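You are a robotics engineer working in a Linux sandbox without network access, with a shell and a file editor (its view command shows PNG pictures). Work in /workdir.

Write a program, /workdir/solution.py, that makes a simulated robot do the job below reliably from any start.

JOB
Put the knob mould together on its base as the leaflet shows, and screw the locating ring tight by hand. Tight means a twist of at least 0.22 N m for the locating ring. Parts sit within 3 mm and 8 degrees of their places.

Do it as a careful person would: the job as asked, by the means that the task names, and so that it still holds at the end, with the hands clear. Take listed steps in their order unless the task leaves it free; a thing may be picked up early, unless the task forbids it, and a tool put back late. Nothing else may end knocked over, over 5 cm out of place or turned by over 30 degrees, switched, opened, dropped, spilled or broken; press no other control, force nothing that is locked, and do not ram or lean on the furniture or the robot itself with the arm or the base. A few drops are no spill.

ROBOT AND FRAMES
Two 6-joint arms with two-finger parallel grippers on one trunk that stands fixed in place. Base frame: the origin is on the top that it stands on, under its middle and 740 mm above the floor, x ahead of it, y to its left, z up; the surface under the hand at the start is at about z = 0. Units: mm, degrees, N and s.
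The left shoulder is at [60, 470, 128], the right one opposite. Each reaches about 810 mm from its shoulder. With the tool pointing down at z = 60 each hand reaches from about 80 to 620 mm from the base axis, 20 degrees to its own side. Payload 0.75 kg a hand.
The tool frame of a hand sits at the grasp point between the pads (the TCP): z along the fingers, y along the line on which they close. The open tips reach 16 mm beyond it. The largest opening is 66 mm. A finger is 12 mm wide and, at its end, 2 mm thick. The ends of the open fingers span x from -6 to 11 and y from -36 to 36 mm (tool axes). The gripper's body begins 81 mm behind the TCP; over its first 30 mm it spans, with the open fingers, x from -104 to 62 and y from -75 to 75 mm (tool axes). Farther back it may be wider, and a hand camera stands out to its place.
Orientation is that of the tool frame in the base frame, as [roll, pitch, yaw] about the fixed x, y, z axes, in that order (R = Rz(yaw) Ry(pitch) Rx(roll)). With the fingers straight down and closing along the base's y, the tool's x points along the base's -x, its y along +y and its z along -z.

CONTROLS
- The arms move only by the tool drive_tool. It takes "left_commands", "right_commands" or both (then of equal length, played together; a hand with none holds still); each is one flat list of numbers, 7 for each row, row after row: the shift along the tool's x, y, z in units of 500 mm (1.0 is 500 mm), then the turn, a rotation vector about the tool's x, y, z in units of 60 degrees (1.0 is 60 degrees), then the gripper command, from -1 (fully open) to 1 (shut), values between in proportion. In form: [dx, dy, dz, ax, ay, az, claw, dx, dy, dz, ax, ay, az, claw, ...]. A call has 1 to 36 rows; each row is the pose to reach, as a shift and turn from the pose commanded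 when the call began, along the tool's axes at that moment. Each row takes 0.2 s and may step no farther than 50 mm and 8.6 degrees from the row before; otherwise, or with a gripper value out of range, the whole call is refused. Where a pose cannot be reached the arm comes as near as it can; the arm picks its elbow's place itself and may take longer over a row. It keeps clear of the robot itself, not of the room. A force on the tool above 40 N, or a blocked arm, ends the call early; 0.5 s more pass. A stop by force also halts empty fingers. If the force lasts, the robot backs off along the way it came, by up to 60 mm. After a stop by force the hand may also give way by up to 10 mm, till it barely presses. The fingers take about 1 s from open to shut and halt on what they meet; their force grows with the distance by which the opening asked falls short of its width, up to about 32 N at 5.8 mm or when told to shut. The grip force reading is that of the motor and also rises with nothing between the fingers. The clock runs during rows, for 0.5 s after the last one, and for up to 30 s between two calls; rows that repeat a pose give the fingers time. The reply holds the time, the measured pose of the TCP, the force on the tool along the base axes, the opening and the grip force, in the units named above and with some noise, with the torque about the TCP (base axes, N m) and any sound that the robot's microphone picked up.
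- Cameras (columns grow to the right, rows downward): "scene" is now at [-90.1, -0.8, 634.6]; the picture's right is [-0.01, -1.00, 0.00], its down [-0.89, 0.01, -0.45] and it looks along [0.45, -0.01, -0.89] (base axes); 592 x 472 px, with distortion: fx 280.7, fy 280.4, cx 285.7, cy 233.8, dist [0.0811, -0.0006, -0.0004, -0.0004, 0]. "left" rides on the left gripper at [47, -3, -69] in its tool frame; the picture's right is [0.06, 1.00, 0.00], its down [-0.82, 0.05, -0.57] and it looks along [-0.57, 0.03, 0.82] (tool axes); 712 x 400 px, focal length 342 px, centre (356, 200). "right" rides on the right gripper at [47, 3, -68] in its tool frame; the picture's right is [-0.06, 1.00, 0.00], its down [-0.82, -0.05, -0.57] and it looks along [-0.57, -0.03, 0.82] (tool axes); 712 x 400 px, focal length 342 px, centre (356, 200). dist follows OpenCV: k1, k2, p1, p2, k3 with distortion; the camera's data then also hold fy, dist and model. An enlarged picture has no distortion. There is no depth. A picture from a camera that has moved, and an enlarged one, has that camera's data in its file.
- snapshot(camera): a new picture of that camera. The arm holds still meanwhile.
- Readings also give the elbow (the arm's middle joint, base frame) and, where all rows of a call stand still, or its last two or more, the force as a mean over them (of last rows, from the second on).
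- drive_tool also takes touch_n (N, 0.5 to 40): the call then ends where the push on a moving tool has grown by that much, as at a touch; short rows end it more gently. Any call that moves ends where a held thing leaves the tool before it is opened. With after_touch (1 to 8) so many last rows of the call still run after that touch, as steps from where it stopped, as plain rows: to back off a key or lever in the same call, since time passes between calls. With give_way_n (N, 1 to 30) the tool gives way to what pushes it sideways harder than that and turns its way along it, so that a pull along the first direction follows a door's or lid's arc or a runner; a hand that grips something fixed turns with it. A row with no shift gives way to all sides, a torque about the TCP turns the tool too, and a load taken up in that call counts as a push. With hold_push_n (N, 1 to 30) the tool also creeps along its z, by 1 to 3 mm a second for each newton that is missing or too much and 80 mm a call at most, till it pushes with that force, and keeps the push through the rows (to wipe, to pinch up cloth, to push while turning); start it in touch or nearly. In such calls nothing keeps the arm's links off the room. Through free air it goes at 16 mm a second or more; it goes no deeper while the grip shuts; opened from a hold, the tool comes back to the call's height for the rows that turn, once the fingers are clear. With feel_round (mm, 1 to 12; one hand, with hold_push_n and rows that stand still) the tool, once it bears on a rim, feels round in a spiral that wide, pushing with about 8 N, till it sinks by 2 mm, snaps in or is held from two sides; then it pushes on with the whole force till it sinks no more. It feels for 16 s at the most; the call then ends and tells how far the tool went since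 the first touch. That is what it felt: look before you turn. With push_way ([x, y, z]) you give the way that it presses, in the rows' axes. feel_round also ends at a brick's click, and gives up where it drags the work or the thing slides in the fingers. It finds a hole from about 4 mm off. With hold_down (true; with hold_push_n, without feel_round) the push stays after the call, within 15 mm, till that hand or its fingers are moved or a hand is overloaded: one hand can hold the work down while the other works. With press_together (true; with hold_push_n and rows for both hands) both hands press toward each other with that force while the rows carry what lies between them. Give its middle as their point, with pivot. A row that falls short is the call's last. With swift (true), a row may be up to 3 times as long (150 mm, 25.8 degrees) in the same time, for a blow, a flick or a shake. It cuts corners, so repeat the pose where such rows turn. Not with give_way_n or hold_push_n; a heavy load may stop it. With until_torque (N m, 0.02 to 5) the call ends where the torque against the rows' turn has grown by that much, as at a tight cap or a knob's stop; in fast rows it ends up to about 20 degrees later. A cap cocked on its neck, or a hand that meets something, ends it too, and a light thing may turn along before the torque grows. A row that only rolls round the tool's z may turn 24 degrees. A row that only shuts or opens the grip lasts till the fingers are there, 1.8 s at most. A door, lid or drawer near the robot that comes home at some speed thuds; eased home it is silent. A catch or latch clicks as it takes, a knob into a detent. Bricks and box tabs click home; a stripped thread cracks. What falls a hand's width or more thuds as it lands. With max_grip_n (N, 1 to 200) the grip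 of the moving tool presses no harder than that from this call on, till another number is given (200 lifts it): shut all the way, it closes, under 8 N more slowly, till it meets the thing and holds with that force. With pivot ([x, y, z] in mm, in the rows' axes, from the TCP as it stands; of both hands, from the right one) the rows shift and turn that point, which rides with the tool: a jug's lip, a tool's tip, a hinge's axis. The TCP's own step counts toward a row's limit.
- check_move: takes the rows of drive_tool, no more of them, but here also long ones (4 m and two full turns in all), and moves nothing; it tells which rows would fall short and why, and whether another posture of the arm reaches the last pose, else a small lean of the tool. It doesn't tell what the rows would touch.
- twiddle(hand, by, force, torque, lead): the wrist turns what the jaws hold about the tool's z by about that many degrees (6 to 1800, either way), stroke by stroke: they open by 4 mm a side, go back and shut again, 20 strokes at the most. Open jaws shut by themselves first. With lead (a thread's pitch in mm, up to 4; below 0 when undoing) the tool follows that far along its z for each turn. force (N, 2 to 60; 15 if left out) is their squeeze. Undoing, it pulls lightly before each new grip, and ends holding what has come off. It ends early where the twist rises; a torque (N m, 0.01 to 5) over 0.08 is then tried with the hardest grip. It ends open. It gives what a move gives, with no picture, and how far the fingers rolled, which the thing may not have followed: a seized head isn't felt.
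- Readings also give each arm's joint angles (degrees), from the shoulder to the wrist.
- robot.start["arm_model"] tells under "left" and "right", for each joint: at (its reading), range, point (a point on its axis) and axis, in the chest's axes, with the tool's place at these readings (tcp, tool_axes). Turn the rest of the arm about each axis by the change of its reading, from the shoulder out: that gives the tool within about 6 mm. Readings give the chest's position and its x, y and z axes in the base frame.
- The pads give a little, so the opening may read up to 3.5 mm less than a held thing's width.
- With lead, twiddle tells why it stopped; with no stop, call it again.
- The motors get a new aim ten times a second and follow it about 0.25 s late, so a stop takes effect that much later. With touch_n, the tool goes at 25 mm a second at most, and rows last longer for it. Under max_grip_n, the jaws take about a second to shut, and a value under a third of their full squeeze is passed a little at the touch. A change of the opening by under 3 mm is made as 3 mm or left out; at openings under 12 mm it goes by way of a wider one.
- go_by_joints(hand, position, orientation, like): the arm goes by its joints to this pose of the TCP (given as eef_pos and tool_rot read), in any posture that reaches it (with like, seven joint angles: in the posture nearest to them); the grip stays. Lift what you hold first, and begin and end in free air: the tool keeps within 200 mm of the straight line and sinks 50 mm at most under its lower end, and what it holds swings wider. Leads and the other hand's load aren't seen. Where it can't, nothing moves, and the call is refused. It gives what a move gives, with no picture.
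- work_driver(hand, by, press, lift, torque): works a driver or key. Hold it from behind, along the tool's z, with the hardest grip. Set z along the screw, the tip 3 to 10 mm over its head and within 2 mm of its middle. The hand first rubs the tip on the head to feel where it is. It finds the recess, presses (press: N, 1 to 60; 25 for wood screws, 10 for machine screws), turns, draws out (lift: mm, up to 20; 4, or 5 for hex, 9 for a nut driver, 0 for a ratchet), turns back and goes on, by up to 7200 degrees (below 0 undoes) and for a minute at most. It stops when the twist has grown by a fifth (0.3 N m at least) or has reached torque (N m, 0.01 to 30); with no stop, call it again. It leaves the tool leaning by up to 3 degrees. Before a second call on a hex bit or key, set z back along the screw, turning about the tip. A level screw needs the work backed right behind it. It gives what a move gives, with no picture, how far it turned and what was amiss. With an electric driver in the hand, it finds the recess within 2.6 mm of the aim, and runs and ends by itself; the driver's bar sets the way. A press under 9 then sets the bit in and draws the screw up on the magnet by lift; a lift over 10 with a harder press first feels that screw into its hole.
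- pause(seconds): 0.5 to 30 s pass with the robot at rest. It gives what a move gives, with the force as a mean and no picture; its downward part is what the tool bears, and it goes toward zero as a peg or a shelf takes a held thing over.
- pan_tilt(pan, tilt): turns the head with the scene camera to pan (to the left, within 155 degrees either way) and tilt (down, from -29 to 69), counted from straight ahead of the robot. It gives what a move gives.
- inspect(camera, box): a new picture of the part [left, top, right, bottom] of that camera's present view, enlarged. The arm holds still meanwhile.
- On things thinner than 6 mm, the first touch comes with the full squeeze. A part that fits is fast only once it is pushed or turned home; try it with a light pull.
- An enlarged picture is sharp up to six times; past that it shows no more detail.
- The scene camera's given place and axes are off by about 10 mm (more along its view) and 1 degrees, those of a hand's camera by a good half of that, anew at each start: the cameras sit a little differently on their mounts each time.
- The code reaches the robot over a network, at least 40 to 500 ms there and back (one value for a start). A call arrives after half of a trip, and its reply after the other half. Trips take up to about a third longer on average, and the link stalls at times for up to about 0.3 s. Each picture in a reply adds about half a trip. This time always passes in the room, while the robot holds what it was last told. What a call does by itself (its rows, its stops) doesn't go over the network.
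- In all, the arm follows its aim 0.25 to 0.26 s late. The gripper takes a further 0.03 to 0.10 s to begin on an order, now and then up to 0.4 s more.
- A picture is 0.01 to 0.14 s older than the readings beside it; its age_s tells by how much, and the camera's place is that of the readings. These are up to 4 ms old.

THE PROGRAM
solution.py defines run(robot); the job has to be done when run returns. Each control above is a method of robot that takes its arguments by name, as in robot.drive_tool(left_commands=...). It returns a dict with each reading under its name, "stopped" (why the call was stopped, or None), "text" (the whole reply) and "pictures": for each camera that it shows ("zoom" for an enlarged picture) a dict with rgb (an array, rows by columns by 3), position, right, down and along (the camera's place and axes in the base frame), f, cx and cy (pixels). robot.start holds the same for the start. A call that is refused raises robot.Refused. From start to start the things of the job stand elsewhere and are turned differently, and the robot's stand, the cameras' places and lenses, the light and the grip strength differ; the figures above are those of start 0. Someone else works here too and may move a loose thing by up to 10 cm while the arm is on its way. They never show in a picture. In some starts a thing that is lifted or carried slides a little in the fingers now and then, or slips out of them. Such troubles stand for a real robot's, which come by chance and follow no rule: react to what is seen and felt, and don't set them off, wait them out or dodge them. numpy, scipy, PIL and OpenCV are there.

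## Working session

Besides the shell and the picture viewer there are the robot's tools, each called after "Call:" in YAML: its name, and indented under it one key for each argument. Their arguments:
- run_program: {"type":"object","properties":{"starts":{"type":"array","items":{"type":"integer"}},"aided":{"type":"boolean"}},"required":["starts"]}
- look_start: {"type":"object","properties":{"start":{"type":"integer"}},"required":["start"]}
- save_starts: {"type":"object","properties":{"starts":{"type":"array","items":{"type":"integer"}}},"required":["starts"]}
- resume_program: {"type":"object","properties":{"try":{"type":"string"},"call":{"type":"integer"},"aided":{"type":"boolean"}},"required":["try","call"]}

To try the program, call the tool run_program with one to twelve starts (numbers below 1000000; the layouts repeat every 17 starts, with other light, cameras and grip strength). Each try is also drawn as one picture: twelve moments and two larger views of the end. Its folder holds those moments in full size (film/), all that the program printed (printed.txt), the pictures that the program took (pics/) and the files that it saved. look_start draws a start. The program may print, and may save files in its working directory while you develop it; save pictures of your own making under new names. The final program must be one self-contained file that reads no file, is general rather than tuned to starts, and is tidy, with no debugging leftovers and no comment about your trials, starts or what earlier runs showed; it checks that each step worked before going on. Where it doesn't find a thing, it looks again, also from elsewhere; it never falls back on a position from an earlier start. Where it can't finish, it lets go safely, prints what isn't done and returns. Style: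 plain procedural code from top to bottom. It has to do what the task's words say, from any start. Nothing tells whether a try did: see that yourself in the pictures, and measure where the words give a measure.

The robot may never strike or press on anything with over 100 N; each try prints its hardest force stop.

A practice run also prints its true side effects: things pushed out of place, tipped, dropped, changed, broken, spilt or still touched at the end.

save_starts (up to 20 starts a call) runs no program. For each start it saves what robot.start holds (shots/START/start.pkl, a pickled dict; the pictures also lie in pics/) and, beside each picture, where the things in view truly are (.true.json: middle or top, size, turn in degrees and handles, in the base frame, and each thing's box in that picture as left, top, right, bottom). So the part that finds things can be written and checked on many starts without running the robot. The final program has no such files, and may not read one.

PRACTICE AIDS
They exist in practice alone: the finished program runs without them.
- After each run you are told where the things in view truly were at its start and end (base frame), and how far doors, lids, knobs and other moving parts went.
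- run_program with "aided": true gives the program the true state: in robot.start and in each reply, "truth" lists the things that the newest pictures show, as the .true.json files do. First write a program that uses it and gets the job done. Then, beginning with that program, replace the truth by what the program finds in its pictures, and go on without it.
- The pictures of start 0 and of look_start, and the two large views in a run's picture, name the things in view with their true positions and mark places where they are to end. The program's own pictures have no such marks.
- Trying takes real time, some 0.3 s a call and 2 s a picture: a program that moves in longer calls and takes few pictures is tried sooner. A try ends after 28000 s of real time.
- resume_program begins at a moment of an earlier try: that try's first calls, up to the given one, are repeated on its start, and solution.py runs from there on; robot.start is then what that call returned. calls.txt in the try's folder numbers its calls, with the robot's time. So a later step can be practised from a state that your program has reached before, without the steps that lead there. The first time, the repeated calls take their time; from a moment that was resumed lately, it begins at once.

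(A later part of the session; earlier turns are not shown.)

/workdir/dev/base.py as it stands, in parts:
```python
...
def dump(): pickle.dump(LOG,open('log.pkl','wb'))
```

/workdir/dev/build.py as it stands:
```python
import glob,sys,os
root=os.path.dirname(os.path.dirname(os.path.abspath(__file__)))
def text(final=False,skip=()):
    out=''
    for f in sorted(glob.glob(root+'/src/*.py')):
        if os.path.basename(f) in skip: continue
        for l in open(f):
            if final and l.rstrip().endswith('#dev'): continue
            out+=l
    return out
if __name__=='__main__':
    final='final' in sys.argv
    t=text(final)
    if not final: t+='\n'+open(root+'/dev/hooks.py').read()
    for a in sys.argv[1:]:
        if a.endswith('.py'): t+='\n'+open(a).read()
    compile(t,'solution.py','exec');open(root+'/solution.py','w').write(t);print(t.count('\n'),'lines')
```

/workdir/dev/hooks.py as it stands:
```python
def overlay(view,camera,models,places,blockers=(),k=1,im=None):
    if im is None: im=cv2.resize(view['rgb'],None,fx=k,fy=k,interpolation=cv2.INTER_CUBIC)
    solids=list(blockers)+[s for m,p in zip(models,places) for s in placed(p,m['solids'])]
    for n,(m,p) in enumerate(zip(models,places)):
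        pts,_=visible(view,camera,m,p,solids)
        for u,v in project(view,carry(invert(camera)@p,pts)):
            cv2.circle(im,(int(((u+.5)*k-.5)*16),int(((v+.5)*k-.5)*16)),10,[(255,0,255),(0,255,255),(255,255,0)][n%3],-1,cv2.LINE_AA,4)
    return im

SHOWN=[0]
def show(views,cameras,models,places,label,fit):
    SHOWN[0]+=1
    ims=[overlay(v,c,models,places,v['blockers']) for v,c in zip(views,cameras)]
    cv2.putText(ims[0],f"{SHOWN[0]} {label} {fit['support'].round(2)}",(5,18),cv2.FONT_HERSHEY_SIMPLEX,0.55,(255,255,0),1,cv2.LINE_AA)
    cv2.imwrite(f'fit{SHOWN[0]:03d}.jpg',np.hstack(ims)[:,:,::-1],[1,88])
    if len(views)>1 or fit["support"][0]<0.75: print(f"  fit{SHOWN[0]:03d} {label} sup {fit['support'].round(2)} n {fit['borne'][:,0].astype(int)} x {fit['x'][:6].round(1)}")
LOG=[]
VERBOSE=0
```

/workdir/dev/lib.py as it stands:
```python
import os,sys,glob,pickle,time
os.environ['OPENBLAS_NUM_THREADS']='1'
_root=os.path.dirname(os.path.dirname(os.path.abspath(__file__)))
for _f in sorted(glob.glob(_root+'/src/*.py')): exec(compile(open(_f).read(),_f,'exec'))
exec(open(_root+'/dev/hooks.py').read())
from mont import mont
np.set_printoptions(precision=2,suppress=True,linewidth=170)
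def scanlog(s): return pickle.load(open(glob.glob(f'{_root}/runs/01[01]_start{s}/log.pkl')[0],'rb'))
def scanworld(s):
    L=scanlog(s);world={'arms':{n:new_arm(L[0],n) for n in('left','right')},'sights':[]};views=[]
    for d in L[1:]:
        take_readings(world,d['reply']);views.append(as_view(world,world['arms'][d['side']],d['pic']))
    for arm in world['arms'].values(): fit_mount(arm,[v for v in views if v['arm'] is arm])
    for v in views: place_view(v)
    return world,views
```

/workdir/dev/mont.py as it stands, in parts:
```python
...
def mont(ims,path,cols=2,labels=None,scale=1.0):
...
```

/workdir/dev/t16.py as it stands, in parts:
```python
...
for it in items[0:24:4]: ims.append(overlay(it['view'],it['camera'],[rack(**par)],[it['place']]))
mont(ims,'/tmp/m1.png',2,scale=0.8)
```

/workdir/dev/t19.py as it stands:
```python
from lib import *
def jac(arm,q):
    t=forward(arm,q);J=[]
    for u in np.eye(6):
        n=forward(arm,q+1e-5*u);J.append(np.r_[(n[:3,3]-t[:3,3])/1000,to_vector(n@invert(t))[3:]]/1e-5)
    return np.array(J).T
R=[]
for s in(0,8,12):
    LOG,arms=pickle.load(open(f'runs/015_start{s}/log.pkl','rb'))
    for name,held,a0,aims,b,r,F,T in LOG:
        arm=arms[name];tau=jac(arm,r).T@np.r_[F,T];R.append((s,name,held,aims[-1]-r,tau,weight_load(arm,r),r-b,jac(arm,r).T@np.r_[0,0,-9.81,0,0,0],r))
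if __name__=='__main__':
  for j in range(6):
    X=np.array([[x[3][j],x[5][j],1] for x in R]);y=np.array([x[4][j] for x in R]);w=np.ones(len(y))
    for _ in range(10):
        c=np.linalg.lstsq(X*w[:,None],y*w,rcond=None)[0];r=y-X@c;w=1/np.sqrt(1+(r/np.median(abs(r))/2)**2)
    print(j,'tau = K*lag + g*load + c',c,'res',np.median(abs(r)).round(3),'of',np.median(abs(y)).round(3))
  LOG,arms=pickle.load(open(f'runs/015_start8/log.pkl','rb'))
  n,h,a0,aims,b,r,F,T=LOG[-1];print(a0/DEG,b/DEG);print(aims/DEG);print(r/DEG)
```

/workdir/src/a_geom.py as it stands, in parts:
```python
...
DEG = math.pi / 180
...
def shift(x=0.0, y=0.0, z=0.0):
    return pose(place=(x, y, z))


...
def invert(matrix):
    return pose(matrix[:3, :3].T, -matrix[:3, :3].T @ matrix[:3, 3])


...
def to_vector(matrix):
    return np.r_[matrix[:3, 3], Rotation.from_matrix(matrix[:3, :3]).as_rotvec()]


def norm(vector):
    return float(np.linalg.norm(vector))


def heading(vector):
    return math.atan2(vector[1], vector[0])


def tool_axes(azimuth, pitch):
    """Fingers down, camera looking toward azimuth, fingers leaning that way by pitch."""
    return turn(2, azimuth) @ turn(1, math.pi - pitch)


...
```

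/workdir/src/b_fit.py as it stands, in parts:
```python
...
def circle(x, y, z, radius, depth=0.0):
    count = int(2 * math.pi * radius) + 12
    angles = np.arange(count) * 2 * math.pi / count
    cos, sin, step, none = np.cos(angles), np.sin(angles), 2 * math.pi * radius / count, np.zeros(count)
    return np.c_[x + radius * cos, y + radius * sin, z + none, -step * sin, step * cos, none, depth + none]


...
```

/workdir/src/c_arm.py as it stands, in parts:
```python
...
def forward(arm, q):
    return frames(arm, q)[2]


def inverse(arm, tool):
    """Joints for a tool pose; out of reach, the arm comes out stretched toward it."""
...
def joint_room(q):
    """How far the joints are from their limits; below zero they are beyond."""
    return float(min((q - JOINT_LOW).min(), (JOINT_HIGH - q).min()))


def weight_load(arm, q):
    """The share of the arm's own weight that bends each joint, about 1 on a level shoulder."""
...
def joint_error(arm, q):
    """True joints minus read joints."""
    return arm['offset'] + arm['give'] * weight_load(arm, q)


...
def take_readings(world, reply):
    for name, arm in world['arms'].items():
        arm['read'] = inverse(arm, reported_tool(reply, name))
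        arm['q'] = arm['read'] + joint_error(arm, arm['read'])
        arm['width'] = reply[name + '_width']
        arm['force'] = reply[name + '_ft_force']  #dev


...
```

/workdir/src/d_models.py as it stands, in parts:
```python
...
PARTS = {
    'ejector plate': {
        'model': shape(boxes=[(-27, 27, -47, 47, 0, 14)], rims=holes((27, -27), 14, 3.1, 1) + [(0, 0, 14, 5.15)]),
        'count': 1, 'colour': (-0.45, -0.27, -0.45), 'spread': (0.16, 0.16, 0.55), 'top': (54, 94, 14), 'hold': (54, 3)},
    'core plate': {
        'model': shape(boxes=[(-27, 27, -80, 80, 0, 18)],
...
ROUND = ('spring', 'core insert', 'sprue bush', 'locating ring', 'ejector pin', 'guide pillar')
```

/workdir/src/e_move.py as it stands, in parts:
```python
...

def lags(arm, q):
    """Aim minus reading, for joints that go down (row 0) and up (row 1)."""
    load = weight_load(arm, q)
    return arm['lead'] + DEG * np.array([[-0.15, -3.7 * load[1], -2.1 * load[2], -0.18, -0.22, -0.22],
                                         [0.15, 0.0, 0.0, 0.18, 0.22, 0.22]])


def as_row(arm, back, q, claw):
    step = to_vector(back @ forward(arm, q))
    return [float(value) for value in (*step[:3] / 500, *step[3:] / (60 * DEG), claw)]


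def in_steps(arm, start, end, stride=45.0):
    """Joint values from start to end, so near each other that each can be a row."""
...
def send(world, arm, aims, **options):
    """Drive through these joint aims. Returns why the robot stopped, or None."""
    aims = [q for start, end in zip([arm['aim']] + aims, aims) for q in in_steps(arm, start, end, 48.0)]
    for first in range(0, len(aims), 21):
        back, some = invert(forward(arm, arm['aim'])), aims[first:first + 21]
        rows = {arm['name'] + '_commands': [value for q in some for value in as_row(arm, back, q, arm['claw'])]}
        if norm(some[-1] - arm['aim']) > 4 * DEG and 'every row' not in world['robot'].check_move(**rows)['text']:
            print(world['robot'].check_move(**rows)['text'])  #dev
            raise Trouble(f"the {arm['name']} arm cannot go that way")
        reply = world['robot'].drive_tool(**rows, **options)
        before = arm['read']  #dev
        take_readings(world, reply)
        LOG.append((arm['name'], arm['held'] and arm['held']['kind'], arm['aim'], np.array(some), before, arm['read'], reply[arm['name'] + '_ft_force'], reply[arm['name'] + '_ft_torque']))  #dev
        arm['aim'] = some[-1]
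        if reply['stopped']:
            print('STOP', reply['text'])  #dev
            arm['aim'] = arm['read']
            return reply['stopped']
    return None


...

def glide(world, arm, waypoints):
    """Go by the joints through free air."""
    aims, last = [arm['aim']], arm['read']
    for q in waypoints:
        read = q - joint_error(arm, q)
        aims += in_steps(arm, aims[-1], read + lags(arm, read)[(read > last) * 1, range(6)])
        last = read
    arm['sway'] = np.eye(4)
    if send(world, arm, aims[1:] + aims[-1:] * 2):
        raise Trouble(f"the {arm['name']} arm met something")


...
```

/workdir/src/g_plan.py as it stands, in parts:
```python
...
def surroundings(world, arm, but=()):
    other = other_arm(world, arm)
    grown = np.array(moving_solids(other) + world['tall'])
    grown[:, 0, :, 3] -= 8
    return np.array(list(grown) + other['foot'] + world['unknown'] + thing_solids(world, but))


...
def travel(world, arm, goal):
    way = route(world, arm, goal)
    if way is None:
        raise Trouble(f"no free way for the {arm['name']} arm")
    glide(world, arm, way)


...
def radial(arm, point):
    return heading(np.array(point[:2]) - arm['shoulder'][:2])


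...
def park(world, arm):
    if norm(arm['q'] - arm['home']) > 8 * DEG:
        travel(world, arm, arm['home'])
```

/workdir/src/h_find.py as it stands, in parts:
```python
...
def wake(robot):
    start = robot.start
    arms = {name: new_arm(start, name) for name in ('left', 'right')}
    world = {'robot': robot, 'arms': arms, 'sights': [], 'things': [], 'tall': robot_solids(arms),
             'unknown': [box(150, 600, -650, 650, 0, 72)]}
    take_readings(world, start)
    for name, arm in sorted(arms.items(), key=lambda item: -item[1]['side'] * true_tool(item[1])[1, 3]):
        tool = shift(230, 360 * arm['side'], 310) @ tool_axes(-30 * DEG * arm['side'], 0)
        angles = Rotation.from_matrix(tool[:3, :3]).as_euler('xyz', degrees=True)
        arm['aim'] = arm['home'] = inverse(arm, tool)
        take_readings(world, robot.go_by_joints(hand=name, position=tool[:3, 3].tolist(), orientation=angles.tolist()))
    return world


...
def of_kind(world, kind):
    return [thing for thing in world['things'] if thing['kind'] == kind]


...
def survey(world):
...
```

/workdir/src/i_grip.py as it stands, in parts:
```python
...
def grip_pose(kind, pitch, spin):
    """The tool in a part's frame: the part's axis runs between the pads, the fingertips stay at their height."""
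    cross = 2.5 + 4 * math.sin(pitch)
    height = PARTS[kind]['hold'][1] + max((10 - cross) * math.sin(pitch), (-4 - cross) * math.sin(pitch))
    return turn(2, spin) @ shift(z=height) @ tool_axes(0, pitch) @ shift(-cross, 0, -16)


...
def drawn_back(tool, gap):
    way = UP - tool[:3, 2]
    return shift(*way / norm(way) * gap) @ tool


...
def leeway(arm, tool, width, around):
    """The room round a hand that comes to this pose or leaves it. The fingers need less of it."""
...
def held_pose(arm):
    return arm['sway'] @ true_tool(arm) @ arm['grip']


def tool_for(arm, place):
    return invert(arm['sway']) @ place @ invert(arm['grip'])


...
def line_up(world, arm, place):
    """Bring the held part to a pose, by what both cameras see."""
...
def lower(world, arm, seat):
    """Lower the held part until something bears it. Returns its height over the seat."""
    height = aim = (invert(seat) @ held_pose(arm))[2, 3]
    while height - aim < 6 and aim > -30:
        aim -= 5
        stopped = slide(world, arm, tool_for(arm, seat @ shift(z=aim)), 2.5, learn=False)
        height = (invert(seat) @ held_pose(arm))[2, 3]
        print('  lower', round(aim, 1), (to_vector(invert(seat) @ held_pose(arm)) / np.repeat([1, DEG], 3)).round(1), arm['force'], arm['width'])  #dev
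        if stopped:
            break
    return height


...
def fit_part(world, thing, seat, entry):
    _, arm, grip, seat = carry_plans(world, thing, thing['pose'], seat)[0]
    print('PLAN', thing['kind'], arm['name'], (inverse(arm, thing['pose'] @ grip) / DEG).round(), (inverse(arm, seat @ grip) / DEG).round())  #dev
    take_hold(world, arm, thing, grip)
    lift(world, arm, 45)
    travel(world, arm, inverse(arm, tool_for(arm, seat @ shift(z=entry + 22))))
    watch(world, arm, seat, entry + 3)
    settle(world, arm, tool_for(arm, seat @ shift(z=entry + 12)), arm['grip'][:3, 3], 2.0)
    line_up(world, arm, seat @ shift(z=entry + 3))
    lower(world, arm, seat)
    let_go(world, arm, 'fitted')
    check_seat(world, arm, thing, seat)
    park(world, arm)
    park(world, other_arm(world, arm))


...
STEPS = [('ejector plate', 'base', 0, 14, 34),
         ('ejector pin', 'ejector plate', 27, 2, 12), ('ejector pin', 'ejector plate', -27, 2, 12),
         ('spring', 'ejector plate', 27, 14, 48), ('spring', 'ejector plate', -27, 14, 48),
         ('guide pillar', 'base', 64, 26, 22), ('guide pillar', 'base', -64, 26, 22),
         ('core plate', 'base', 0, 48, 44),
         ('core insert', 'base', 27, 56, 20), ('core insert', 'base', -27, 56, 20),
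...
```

```bash
cd /workdir && cat > /tmp/a.py <<'E'
import sys;sys.path.insert(0,'dev')
from t19 import *
import matplotlib;matplotlib.use('Agg');import matplotlib.pyplot as plt
fig,ax=plt.subplots(2,3,figsize=(15,9))
for j in range(6):
  a=ax.flat[j]
  for s,c in((0,'r'),(8,'g'),(12,'b')):
    X=[x for x in R if x[0]==s];n=92 if s==0 else 86
    for k,x in enumerate(X[:n]):
        if abs(x[6][j])>0.4*DEG: a.plot(x[5][j] if j in(1,2,4) else x[8][j]/DEG,x[3][j]/DEG,c+('^' if x[6][j]>0 else 'v'),mfc='none' if x[2] is None else c,ms=7 if x[1]=='left' else 4)
  a.set_title(str(j));a.grid();a.set_ylim((-4,1.5) if j in(1,2) else(-1,1))
plt.tight_layout();plt.savefig('/tmp/m1.png',dpi=80)
E
python /tmp/a.py; grep -n "SETDOWN" runs/015_start12/printed.txt;grep -A12 "SETDOWN ej" runs/015_start12/printed.txt
```

```text
2:SETDOWN ejector plate 88
10:SETDOWN core plate 134
18:SETDOWN cavity plate 181
26:SETDOWN locating ring 226
SETDOWN ejector plate 88
  lower 15.7 [ 0.9 -1.1 14.6  0.2 -0.5  0.8] [0.6, 1.9, -1.9] 53.9
  lower 10.7 [ 0.2 -1.6 10.5  0.1 -0.1  0.9] [0.1, 1.2, 0.5] 53.9
  lower 5.7 [ 0.2 -1.4  5.  -0.1 -0.4  0.9] [0.0, 0.4, 0.8] 53.9
  lower 0.7 [-0.2 -1.5  0.2  0.  -0.3 -0.4] [0.0, -0.6, 2.2] 53.9
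  lower -4.3 [-1.7 -2.3 -0.7 -0.2  0.1  0.3] [-2.5, 3.1, 23.5] 53.9
  lower -9.3 [-1.9 -2.5 -0.8 -0.2  0.2  0.5] [-8.7, 4.2, 27.2] 53.9
  grip width 53.9
SETDOWN core plate 134
  lower 15.2 [-1.2 -0.1 15.   0.1  0.1 -0.1] [0.4, -0.7, -0.3] 53.9
  lower 10.2 [-1.3  0.3 10.9  0.1  0.1 -0.1] [1.6, -0.2, 0.4] 53.9
  lower 5.2 [-0.6  1.3  5.1  0.1  0.2  0.1] [-0.7, 1.3, 0.9] 53.9
  lower 0.2 [-0.7  0.4  0.4  0.1  0.   0.1] [1.4, 0.5, 1.3] 53.9Traceback (most recent call last):
  File "/tmp/a.py", line 3, in <module>
    import matplotlib;matplotlib.use('Agg');import matplotlib.pyplot as plt
    ^^^^^^^^^^^^^^^^^
ModuleNotFoundError: No module named 'matplotlib'
```

```bash
cd /workdir && cat > /tmp/a.py <<'E'
import sys;sys.path.insert(0,'dev')
from t19 import *
ims=[]
for j in (0,1,2,3,4,5):
  im=np.full((330,440,3),255,np.uint8);lo,hi=(-4,1.5) if j in(1,2) else(-1,1)
  for g in np.arange(-4,2,0.5): y=int(330*(hi-g)/(hi-lo));cv2.line(im,(0,y),(440,y),(200,200,200));cv2.putText(im,str(g),(0,y),0,0.4,(0,0,0))
  for s in(0,8,12):
    X=[x for x in R if x[0]==s];n=92 if s==0 else 88
    for k,x in enumerate(X[:n]):
        if abs(x[6][j])>0.4*DEG:
            u=(x[5][j]+0.2)/0.9 if j in(1,2) else (x[5][j]+.15)/.3 if j in(3,4) else (x[5][1]+0.2)/0.9 if j==0 else x[8][j]/6+.5
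            cv2.circle(im,(int(u*440),int(330*(hi-x[3][j]/DEG)/(hi-lo))),3,(255,0,0) if x[6][j]>0 else(0,0,255),1 if x[2] is None else -1)
  ims.append(im)
mont(ims,'/tmp/m1.png',3,labels=list(range(6)))
E
python /tmp/a.py
```

```text
(no output)
```

View /tmp/m1.png

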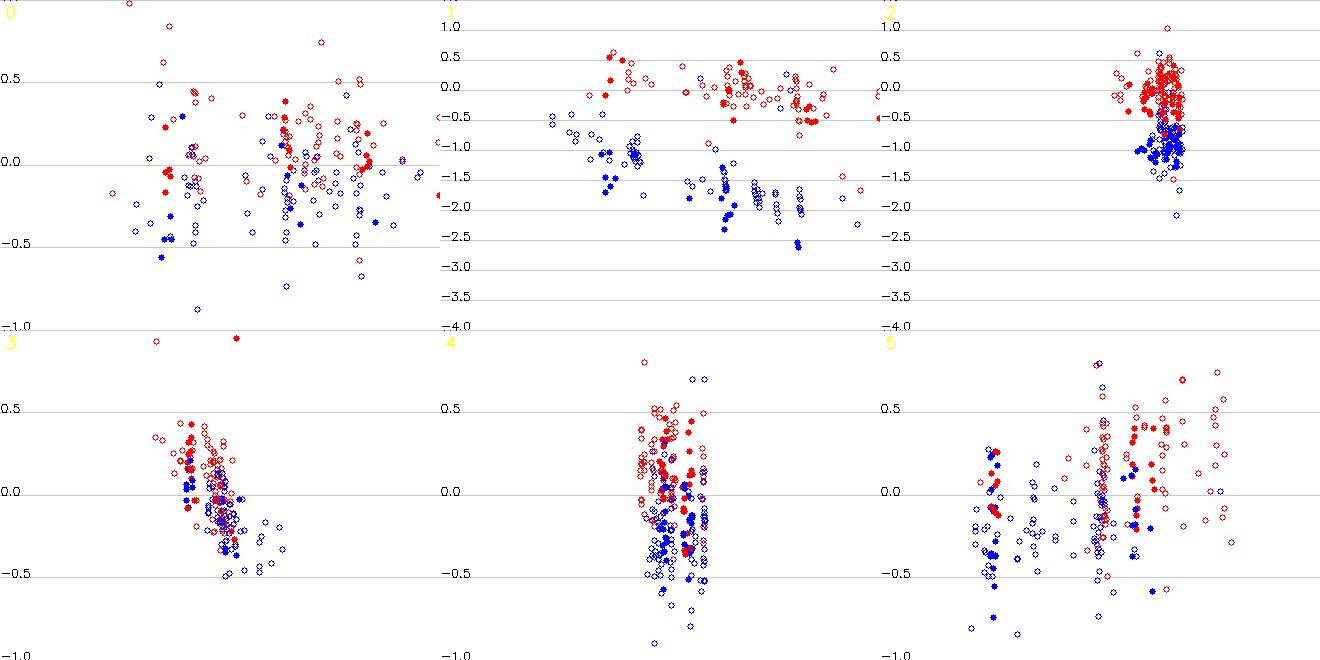

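```bash
cd /workdir && python - <<'E'
p='/workdir/src/e_move.py';s=open(p).read()
a=s.index('def lags');b=s.index('def as_row')
s=s[:a]+'''def lags(arm, q):
    """Aim minus reading, for joints that go down (row 0) and up (row 1)."""
    _, shoulder, elbow, roll, _, _ = weight_load(arm, q)
    plate = arm['held'] is not None and arm['held']['kind'] not in ROUND
    return arm['lead'] + DEG * np.array(
        [[-0.15, -0.6 - 2.3 * shoulder - 0.5 * plate, -2.3 * elbow - 0.2 * plate, -0.15 - 8 * roll, -0.2, -0.2],
         [0.15, 0.3 - 0.7 * shoulder - 0.25 * plate, -0.2 * plate, 0.15 - 8 * roll, 0.2, 0.2]])


'''+s[b:]
s=s.replace("""        aims += in_steps(arm, aims[-1], read + lags(arm, read)[(read > last) * 1, range(6)])
        last = read
""","""        start, end = aims[-1], read + lags(arm, read)[(read > last) * 1, range(6)]
        count = int(1.6 * len(in_steps(arm, start, end, 25.0 if arm['held'] else 42.0))) + 2
        aims += [start + (end - start) * (1 - math.cos(angle)) / 2 for angle in np.linspace(0, math.pi, count + 1)[1:]]
        last = read
""")
s=s.replace("range(0, len(aims), 21)","range(0, len(aims), 30)").replace("aims[first:first + 21]","aims[first:first + 30]")
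s=s.replace("""        if reply['stopped']:
            print('STOP', reply['text'])  #dev
""","""        odd(reply)  #dev
        if reply['stopped']:
""")
s=s.replace("""            print(world['robot'].check_move(**rows)['text'])  #dev
""","""            print(world['robot'].check_move(**rows)['text'][:200])  #dev
""")
open(p,'w').write(s)
E
cat >> dev/hooks.py <<'E'
def odd(reply):
    for l in reply['text'].split('\n'):
        if not l.startswith(('clock','left_','right_','chest','head pan','stops so far','left joints allow','right joints allow')): print('   >>',l[:260])
E
cat > dev/foot_main.py <<'E'
import pickle
def run(robot):
    np.set_printoptions(precision=2,suppress=True,linewidth=170)
    world=wake(robot);survey(world);arm=world['arms']['left']
    for a in world['arms'].values(): park(world,a)
    out=[]
    for thing in world['things']:
        d=norm(thing['pose'][:2,3]-arm['shoulder'][:2])
        if thing['kind'] in ROUND or d>200: continue
        print(thing['kind'],thing['pose'][:2,3],round(d),'long axis vs radial',round((heading(thing['pose'][:,1])-radial(arm,thing['pose'][:,3]))/DEG%180),'offsets',arm['offset']/DEG)
        for spin in(90,-90):
          for off in(-0.7,0,0.7):
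            row=''
            for pitch in range(-30,51,10):
                tool=thing['pose']@shift(y=off*PARTS[thing['kind']]['top'][1]/2)@grip_pose(thing['kind'],pitch*DEG,spin*DEG);q=inverse(arm,tool)
                if joint_room(q)<0: row+='    .    ';continue
                ok=[]
                for t in(tool,drawn_back(tool,45)):
                    q=inverse(arm,t);r=robot.check_move(left_commands=as_row(arm,invert(forward(arm,arm['aim'])),q-joint_error(arm,q),-1))['text'];ok.append('Y' if 'every row' in r else 'b' if 'body' in r else 'n');out.append((q-joint_error(arm,q),r))
                row+=f" {''.join(ok)} {leeway(arm,tool,66,surroundings(world,arm,[thing])):4.0f} "
            print(spin,off,row)
    del world['robot'];pickle.dump((world,out),open('world.pkl','wb'))
E
python dev/build.py dev/foot_main.py
```

```text
1450 lines
```

Call:
run_program:
  starts: [0,3,10,7]

```text
start 0: the program ran to its end; ended at 359 s after 307 calls; force stops 0; side effects: none; picture: runs/016_start0/film.png
truly, at the start (base frame, mm): ejector plate middle [193.0, 216.0, 7.0], turned 9.0 degrees; core plate middle [106.0, 329.0, 9.0], turned -161.0 degrees; cavity plate middle [382.0, 236.0, 14.0], turned -90.0 degrees; ejector pin middle [305.0, -155.0, 34.0], turned -90.0 degrees; guide pillar middle [305.0, -305.0, 37.0], turned -90.0 degrees; return spring middle [385.0, -171.0, 10.0], turned 83.0 degrees; core insert middle [233.0, 149.0, 10.0], turned -77.0 degrees; ejector pin middle [305.0, -205.0, 34.0], turned -90.0 degrees; guide pillar middle [305.0, -355.0, 37.0], turned -90.0 degrees; return spring middle [245.0, -460.0, 10.0], turned -128.0 degrees; core insert middle [323.0, -69.0, 10.0], turned -75.0 degrees; sprue bush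 middle [138.0, -226.0, 18.0], turned -146.0 degrees; locating ring middle [384.0, -82.0, 10.0], turned -32.0 degrees; mould base middle [240.0, 10.0, 24.0], turned -90.0 degrees; mould leaflet middle [553.0, -38.0, 133.0], turned -98.0 degrees
truly, at the end (base frame, mm): ejector plate middle [193.0, 216.0, 7.0], turned 9.0 degrees; core plate middle [106.0, 329.0, 9.0], turned -161.0 degrees; cavity plate middle [382.0, 236.0, 14.0], turned -90.0 degrees; ejector pin middle [305.0, -155.0, 34.0], turned -90.0 degrees; guide pillar middle [305.0, -305.0, 37.0], turned -90.0 degrees; return spring middle [385.0, -171.0, 10.0], turned 83.0 degrees; core insert middle [233.0, 149.0, 10.0], turned -77.0 degrees; ejector pin middle [305.0, -205.0, 34.0], turned -90.0 degrees; guide pillar middle [305.0, -355.0, 37.0], turned -90.0 degrees; return spring middle [245.0, -460.0, 10.0], turned -128.0 degrees; core insert middle [323.0, -69.0, 10.0], turned -75.0 degrees; sprue bush middle [138.0, -226.0, 18.0], turned -146.0 degrees; locating ring middle [384.0, -82.0, 10.0], turned -32.0 degrees; red test plug middle [222.0, 636.0, 6.0], turned 0.0 degrees; brown test plug middle [270.0, 636.0, 6.0], turned 0.0 degrees; blue test plug middle [174.0, 636.0, 6.0], turned 0.0 degrees
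core plate [103.47 329.49] 147 long axis vs radial 92 offsets [ 1.07 -0.74  0.31 -3.8   0.74 -1.89]
90 -0.7  bb    6  bb    6  bb    6  bb    6  bb    9  bb   16  bb   24  bY   23  bY    8 
90 0  bY    9  bb    7  bb    6  bb    6  bb    6  bb    6  bb    6  bb    7  bb    7 
90 0.7  YY   35  bY   25  bY   16  bY    9  bb    7  bb    6  bb    6  bb    6  bb    6 
-90 -0.7  bY   26  bb   18  bb   11  bb    6  bb    6  bb    6  bb    6  bb    6  bb    7 
-90 0  bb    6  bb    6  bb    6  bb    6  bb    6  bb    7  bb    8  bb   11  bY    6 
-90 0.7  bb    6  bb    6  bb    7  bb    9  bY   13  bY   22  bY   32  bY   21  bY    6

start 3: the program ran to its end; ended at 256 s after 288 calls; force stops 0; side effects: none; picture: runs/016_start3/film.png
truly, at the start (base frame, mm): core plate middle [315.0, 267.0, 9.0], turned -57.0 degrees; cavity plate middle [393.0, 70.0, 14.0], turned 93.0 degrees; ejector pin middle [355.0, -105.0, 34.0], turned -90.0 degrees; guide pillar middle [355.0, -255.0, 37.0], turned -90.0 degrees; return spring middle [440.0, -149.0, 10.0], turned 148.0 degrees; ejector pin middle [355.0, -155.0, 34.0], turned -90.0 degrees; guide pillar middle [355.0, -305.0, 37.0], turned -90.0 degrees; sprue bush middle [532.0, -237.0, 18.0], turned 60.0 degrees; mould base middle [290.0, 60.0, 24.0], turned -90.0 degrees; mould leaflet middle [567.0, 142.0, 133.0], turned -98.0 degrees
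truly, at the end (base frame, mm): core plate middle [315.0, 267.0, 9.0], turned -57.0 degrees; cavity plate middle [393.0, 70.0, 14.0], turned 93.0 degrees; ejector pin middle [355.0, -105.0, 34.0], turned -90.0 degrees; guide pillar middle [355.0, -255.0, 37.0], turned -90.0 degrees; return spring middle [440.0, -149.0, 10.0], turned 148.0 degrees; core insert middle [153.0, -118.0, 10.0], turned 100.0 degrees; ejector pin middle [355.0, -155.0, 34.0], turned -90.0 degrees; guide pillar middle [355.0, -305.0, 37.0], turned -90.0 degrees; return spring middle [247.0, -243.0, 10.0], turned 40.0 degrees; core insert middle [262.0, -80.0, 10.0], turned 39.0 degrees; sprue bush middle [532.0, -237.0, 18.0], turned 60.0 degrees; locating ring middle [247.0, -391.0, 10.0], turned 52.0 degrees; mould base middle [290.0, 60.0, 24.0], turned -90.0 degrees
ejector plate [135.36 331.59] 158 long axis vs radial 92 offsets [-0.43  0.05  0.03  0.96 -1.29 -1.42]
90 -0.7  bb   16  bb   16  bb   16  bb   16  bb   16  bb   20  bY   24  bY   22  bY    7 
90 0  bY   19  bb   16  bb   16  bb   16  bb   16  bb   16  bb   16  bb   20  bb    7 
90 0.7  bY   28  bY   23  bY   19  bY   16  bY   16  bb   16  bb   16  bb   16  bb    7 
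-90 -0.7  bY   25  bb   21  bb   17  bb   16  bb   16  bb   16  bb   16  bb   16  bb    6 
-90 0  bb   17  bb   16  bb   16  bb   16  bb   16  bb   16  bY   18  bY   22  bY    6 
-90 0.7  bb   16  bb   16  bb   16  bY   16  bY   18  bY   22  bY   27  YY   22  YY    6

start 10: the program ran to its end; ended at 256 s after 224 calls; force stops 0; side effects: none; picture: runs/016_start10/film.png
truly, at the start (base frame, mm): cavity plate middle [432.0, 398.0, 14.0], turned 37.0 degrees; ejector pin middle [355.0, -105.0, 34.0], turned -90.0 degrees; guide pillar middle [355.0, -255.0, 37.0], turned -90.0 degrees; ejector pin middle [355.0, -155.0, 34.0], turned -90.0 degrees; guide pillar middle [355.0, -305.0, 37.0], turned -90.0 degrees; core insert middle [512.0, -275.0, 10.0], turned 97.0 degrees; locating ring middle [404.0, 20.0, 10.0], turned 45.0 degrees; mould base middle [290.0, 60.0, 24.0], turned -90.0 degrees; mould leaflet middle [551.0, -19.0, 133.0], turned -90.0 degrees
truly, at the end (base frame, mm): ejector plate middle [68.0, 295.0, 7.0], turned 76.0 degrees; cavity plate middle [432.0, 398.0, 14.0], turned 37.0 degrees; ejector pin middle [355.0, -105.0, 34.0], turned -90.0 degrees; guide pillar middle [355.0, -255.0, 37.0], turned -90.0 degrees; return spring middle [206.0, -231.0, 10.0], turned 2.0 degrees; core insert middle [169.0, -158.0, 10.0], turned -23.0 degrees; ejector pin middle [355.0, -155.0, 34.0], turned -90.0 degrees; guide pillar middle [355.0, -305.0, 37.0], turned -90.0 degrees; return spring middle [230.0, -301.0, 10.0], turned -51.0 degrees; core insert middle [512.0, -275.0, 10.0], turned 97.0 degrees; sprue bush middle [250.0, -103.0, 18.0], turned -71.0 degrees; locating ring middle [404.0, 20.0, 10.0],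 turned 45.0 degrees; mould base middle [290.0, 60.0, 24.0], turned -90.0 degrees
ejector plate [ 74.27 296.34] 174 long axis vs radial 160 offsets [-0.76  0.04 -0.26  0.21 -1.84  1.11]
90 -0.7  YY   39  YY   35  bY   23  bb   12     .        .        .        .        .    
90 0  YY   39  YY   60  YY   51  YY   41  bY   16     .        .        .        .    
90 0.7  YY   28  YY   49  YY   60  YY   60  YY   48  YY   21     .        .        .    
-90 -0.7     .        .        .     bb  -29  bY  -13     .        .        .        .    
-90 0     .        .     bY  -25  YY   -0     .        .        .        .        .    
-90 0.7     .     bY  -21  YY    3  YY   28     .        .        .        .        .

start 7: the program ran to its end; ended at 304 s after 230 calls; force stops 0; side effects: none; picture: runs/016_start7/film.png
truly, at the start (base frame, mm): ejector plate middle [143.0, 299.0, 7.0], turned -75.0 degrees; core plate middle [253.0, 241.0, 9.0], turned -94.0 degrees; cavity plate middle [429.0, 341.0, 14.0], turned 160.0 degrees; ejector pin middle [305.0, -155.0, 34.0], turned -90.0 degrees; guide pillar middle [305.0, -305.0, 37.0], turned -90.0 degrees; return spring middle [30.0, 78.0, 10.0], turned 142.0 degrees; core insert middle [148.0, -247.0, 10.0], turned -34.0 degrees; ejector pin middle [305.0, -205.0, 34.0], turned -90.0 degrees; guide pillar middle [305.0, -355.0, 37.0], turned -90.0 degrees; return spring middle [328.0, -56.0, 10.0], turned -156.0 degrees; core insert middle [385.0, -413.0, 10.0], turned -71.0 degrees; sprue bush middle [244.0, -313.0, 18.0], turned -21.0 degrees; locating ring middle [407.0, -336.0, 10.0], turned 144.0 degrees; mould base middle [240.0, 10.0, 24.0], turned -90.0 degrees; mould leaflet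 middle [539.0, -9.0, 133.0], turned -91.0 degrees; hot end leaflet middle [588.0, -610.0, 133.0], turned -90.0 degrees
truly, at the end (base frame, mm): ejector plate middle [143.0, 299.0, 7.0], turned -75.0 degrees; core plate middle [253.0, 241.0, 9.0], turned -94.0 degrees; cavity plate middle [429.0, 341.0, 14.0], turned 160.0 degrees; ejector pin middle [305.0, -155.0, 34.0], turned -90.0 degrees; guide pillar middle [305.0, -305.0, 37.0], turned -90.0 degrees; return spring middle [30.0, 78.0, 10.0], turned 142.0 degrees; core insert middle [148.0, -247.0, 10.0], turned -34.0 degrees; ejector pin middle [305.0, -205.0, 34.0], turned -90.0 degrees; guide pillar middle [305.0, -355.0, 37.0], turned -90.0 degrees; return spring middle [328.0, -56.0, 10.0], turned -156.0 degrees; core insert middle [385.0, -413.0, 10.0], turned -71.0 degrees; sprue bush middle [244.0, -313.0, 18.0], turned -21.0 degrees; locating ring middle [407.0, -336.0, 10.0], turned 144.0 degrees; red test plug middle [222.0, 636.0, 6.0], turned 0.0 degrees; brown test plug middle [270.0, 636.0, 6.0], turned 0.0 degrees; blue test plug middle [174.0, 636.0, 6.0], turned 0.0 degrees
  fit005 spring sup [0.7] n [167] x [-0.  -0.5 -1.5 -0.8 -0.8  0. ]
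ejector plate [139.05 298.76] 189 long axis vs radial 171 offsets [ 0.69  0.52 -0.41 -1.03  1.92  1.07]
90 -0.7     .     bY   -4     .        .        .        .        .        .        .    
90 0     .        .        .        .        .        .        .        .        .    
90 0.7     .        .        .        .        .        .        .        .        .    
-90 -0.7  YY   -5  YY   -4  YY   -0  YY    5  YY   15  YY   24     .        .        .    
-90 0  YY    4  YY    7  YY   10  YY   14  YY   19     .        .        .        .    
-90 0.7  YY   18  YY   23  YY   27  YY   26     .        .        .        .        .
```

```bash
cd /workdir
python - <<'E'
p='/workdir/src/g_plan.py';s=open(p).read()
s=s.replace("""        travel(world, arm, arm['home'])
""","""        travel(world, arm, arm['home'])
        go_home(world, arm)
""")
open(p,'w').write(s)
p='/workdir/src/e_move.py';s=open(p).read()
s=s.replace('''def glide(''','''def go_home(world, arm):
    """The robot's own move to the home pose, which also makes its commanded pose known again."""
    arm['aim'] = arm['home'] - joint_error(arm, arm['home'])
    tool = forward(arm, arm['aim'])
    angles = Rotation.from_matrix(tool[:3, :3]).as_euler('xyz', degrees=True)
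    take_readings(world, world['robot'].go_by_joints(hand=arm['name'], position=tool[:3, 3].tolist(),
                                                     orientation=angles.tolist()))


def glide(''')
s=s.replace("if norm(some[-1] - arm['aim']) > 4 * DEG and 'every row'","if norm(some[-1] - arm['aim']) > 0 and 'every row'")
open(p,'w').write(s)
p='/workdir/src/h_find.py';s=open(p).read()
a=s.index("        tool = shift(230");b=s.index("    return world")
s=s[:a]+"""        arm['home'] = inverse(arm, shift(230, 360 * arm['side'], 310) @ tool_axes(-30 * DEG * arm['side'], 0))
        go_home(world, arm)
"""+s[b:]
open(p,'w').write(s)
p='/workdir/src/i_grip.py';s=open(p).read()
s=s.replace("tool_for(arm, seat @ shift(z=aim)), 2.5, learn","tool_for(arm, seat @ shift(z=aim)), 8.0, learn")
s=s.replace("    line_up(world, arm, seat @ shift(z=entry + 3))","    line_up(world, arm, seat @ shift(z=entry + 4))")
s=s.replace("""        print('  lower', round(aim, 1), (to_vector(invert(seat) @ held_pose(arm)) / np.repeat([1, DEG], 3)).round(1), arm['force'], arm['width'])  #dev""","""        print('  lower', round(aim), (to_vector(invert(seat) @ held_pose(arm)) / np.repeat([1, DEG], 3)).round(1), round(arm['force'][2]))  #dev""")
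open(p,'w').write(s)
E
cat > dev/job_main.py <<'E'
import pickle,time,os,resource,traceback,sys
def run(robot):
    np.set_printoptions(precision=2,suppress=True,linewidth=170)
    sys.stdout=open('out.txt','w',buffering=1)
    world=wake(robot);survey(world)
    for arm in world['arms'].values(): park(world,arm)
    try:
        for kind,on,y,z,entry in STEPS:
            thing=[t for t in of_kind(world,kind) if t['state']=='loose'][0]
            fit_part(world,thing,of_kind(world,on)[0]['pose']@shift(0,y,z),entry)
    except Trouble as e: print('TROUBLE',e)
    print('cpu',time.process_time(),'mem',resource.getrusage(0).ru_maxrss//1000)
    pickle.dump((LOG,{k:{a:b for a,b in v.items() if a!='held'} for k,v in world['arms'].items()}),open('log.pkl','wb'))
E
python dev/build.py dev/job_main.py
```

```text
1449 lines
```

Call:
run_program:
  starts: [4,11]

```text
start 4: the program ran to its end; ended at 618 s after 428 calls; force stops 0; side effects: none; picture: runs/017_start4/film.png
truly, at the start (base frame, mm): ejector plate middle [159.0, 209.0, 7.0], turned 105.0 degrees; core plate middle [429.0, 166.0, 9.0], turned -91.0 degrees; cavity plate middle [464.0, 345.0, 14.0], turned -134.0 degrees; ejector pin middle [355.0, -155.0, 34.0], turned -90.0 degrees; guide pillar middle [355.0, -305.0, 37.0], turned -90.0 degrees; return spring middle [337.0, -409.0, 10.0], turned -169.0 degrees; core insert middle [194.0, 6.0, 10.0], turned 169.0 degrees; ejector pin middle [355.0, -205.0, 34.0], turned -90.0 degrees; guide pillar middle [355.0, -355.0, 37.0], turned -90.0 degrees; return spring middle [284.0, -302.0, 10.0], turned -1.0 degrees; core insert middle [366.0, -65.0, 10.0], turned -176.0 degrees; sprue bush middle [418.0, -177.0, 18.0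], turned 146.0 degrees; locating ring middle [269.0, -247.0, 10.0], turned -143.0 degrees; mould base middle [290.0, 10.0, 24.0], turned -90.0 degrees; mould leaflet middle [575.0, -24.0, 133.0], turned -92.0 degrees; hot end leaflet middle [638.0, -610.0, 133.0], turned -90.0 degrees
truly, at the end (base frame, mm): ejector plate middle [290.0, 10.0, 21.0], turned 90.0 degrees; core plate middle [429.0, 166.0, 9.0], turned -91.0 degrees; cavity plate middle [464.0, 345.0, 14.0], turned -134.0 degrees; ejector pin middle [290.0, 38.0, 46.0], turned -49.0 degrees; guide pillar middle [355.0, -305.0, 37.0], turned -90.0 degrees; return spring middle [291.0, 38.0, 38.0], turned -154.0 degrees; core insert middle [194.0, 6.0, 10.0], turned 169.0 degrees; ejector pin middle [290.0, -17.0, 46.0], turned -43.0 degrees; guide pillar middle [355.0, -355.0, 37.0], turned -90.0 degrees; return spring middle [284.0, -302.0, 10.0], turned -1.0 degrees; core insert middle [366.0, -65.0, 10.0], turned -176.0 degrees; sprue bush middle [418.0, -177.0, 18.0], turned 146.0 degrees; locating ring middle [269.0, -247.0, 10.0], turned -143.0 degrees; mould base middle [290.0, 10.0, 24.0], turned -90.0 degrees; mould leaflet middle [575.0, -24.0, 133.0], turned -92.0 degrees

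start 11: the program ran to its end; ended at 672 s after 411 calls; force stops 0; side effects: km spring0 is still touched; picture: runs/017_start11/film.png
truly, at the start (base frame, mm): core plate middle [254.0, 352.0, 9.0], turned -91.0 degrees; cavity plate middle [362.0, 188.0, 14.0], turned -89.0 degrees; return spring middle [362.0, -174.0, 10.0], turned 135.0 degrees; core insert middle [411.0, 50.0, 10.0], turned 64.0 degrees; sprue bush middle [473.0, -205.0, 18.0], turned -115.0 degrees; locating ring middle [329.0, -83.0, 10.0], turned 68.0 degrees; mould base middle [240.0, 10.0, 24.0], turned -90.0 degrees; mould leaflet middle [551.0, 47.0, 133.0], turned -92.0 degrees
truly, at the end (base frame, mm): ejector plate middle [240.0, 10.0, 21.0], turned 89.0 degrees; core plate middle [254.0, 352.0, 9.0], turned -91.0 degrees; cavity plate middle [362.0, 188.0, 14.0], turned -89.0 degrees; ejector pin middle [240.0, 37.0, 46.0], turned -46.0 degrees; guide pillar middle [305.0, -305.0, 37.0], turned -90.0 degrees; return spring middle [239.0, 38.0, 98.0], turned 83.0 degrees; ejector pin middle [240.0, -17.0, 46.0], turned -46.0 degrees; guide pillar middle [305.0, -355.0, 37.0], turned -90.0 degrees; core insert middle [411.0, 50.0, 10.0], turned 64.0 degrees; locating ring middle [329.0, -83.0, 10.0], turned 68.0 degrees; mould base middle [240.0, 10.0, 24.0], turned -90.0 degrees; mould leaflet middle [551.0, 47.0, 133.0], turned -92.0 degrees
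```

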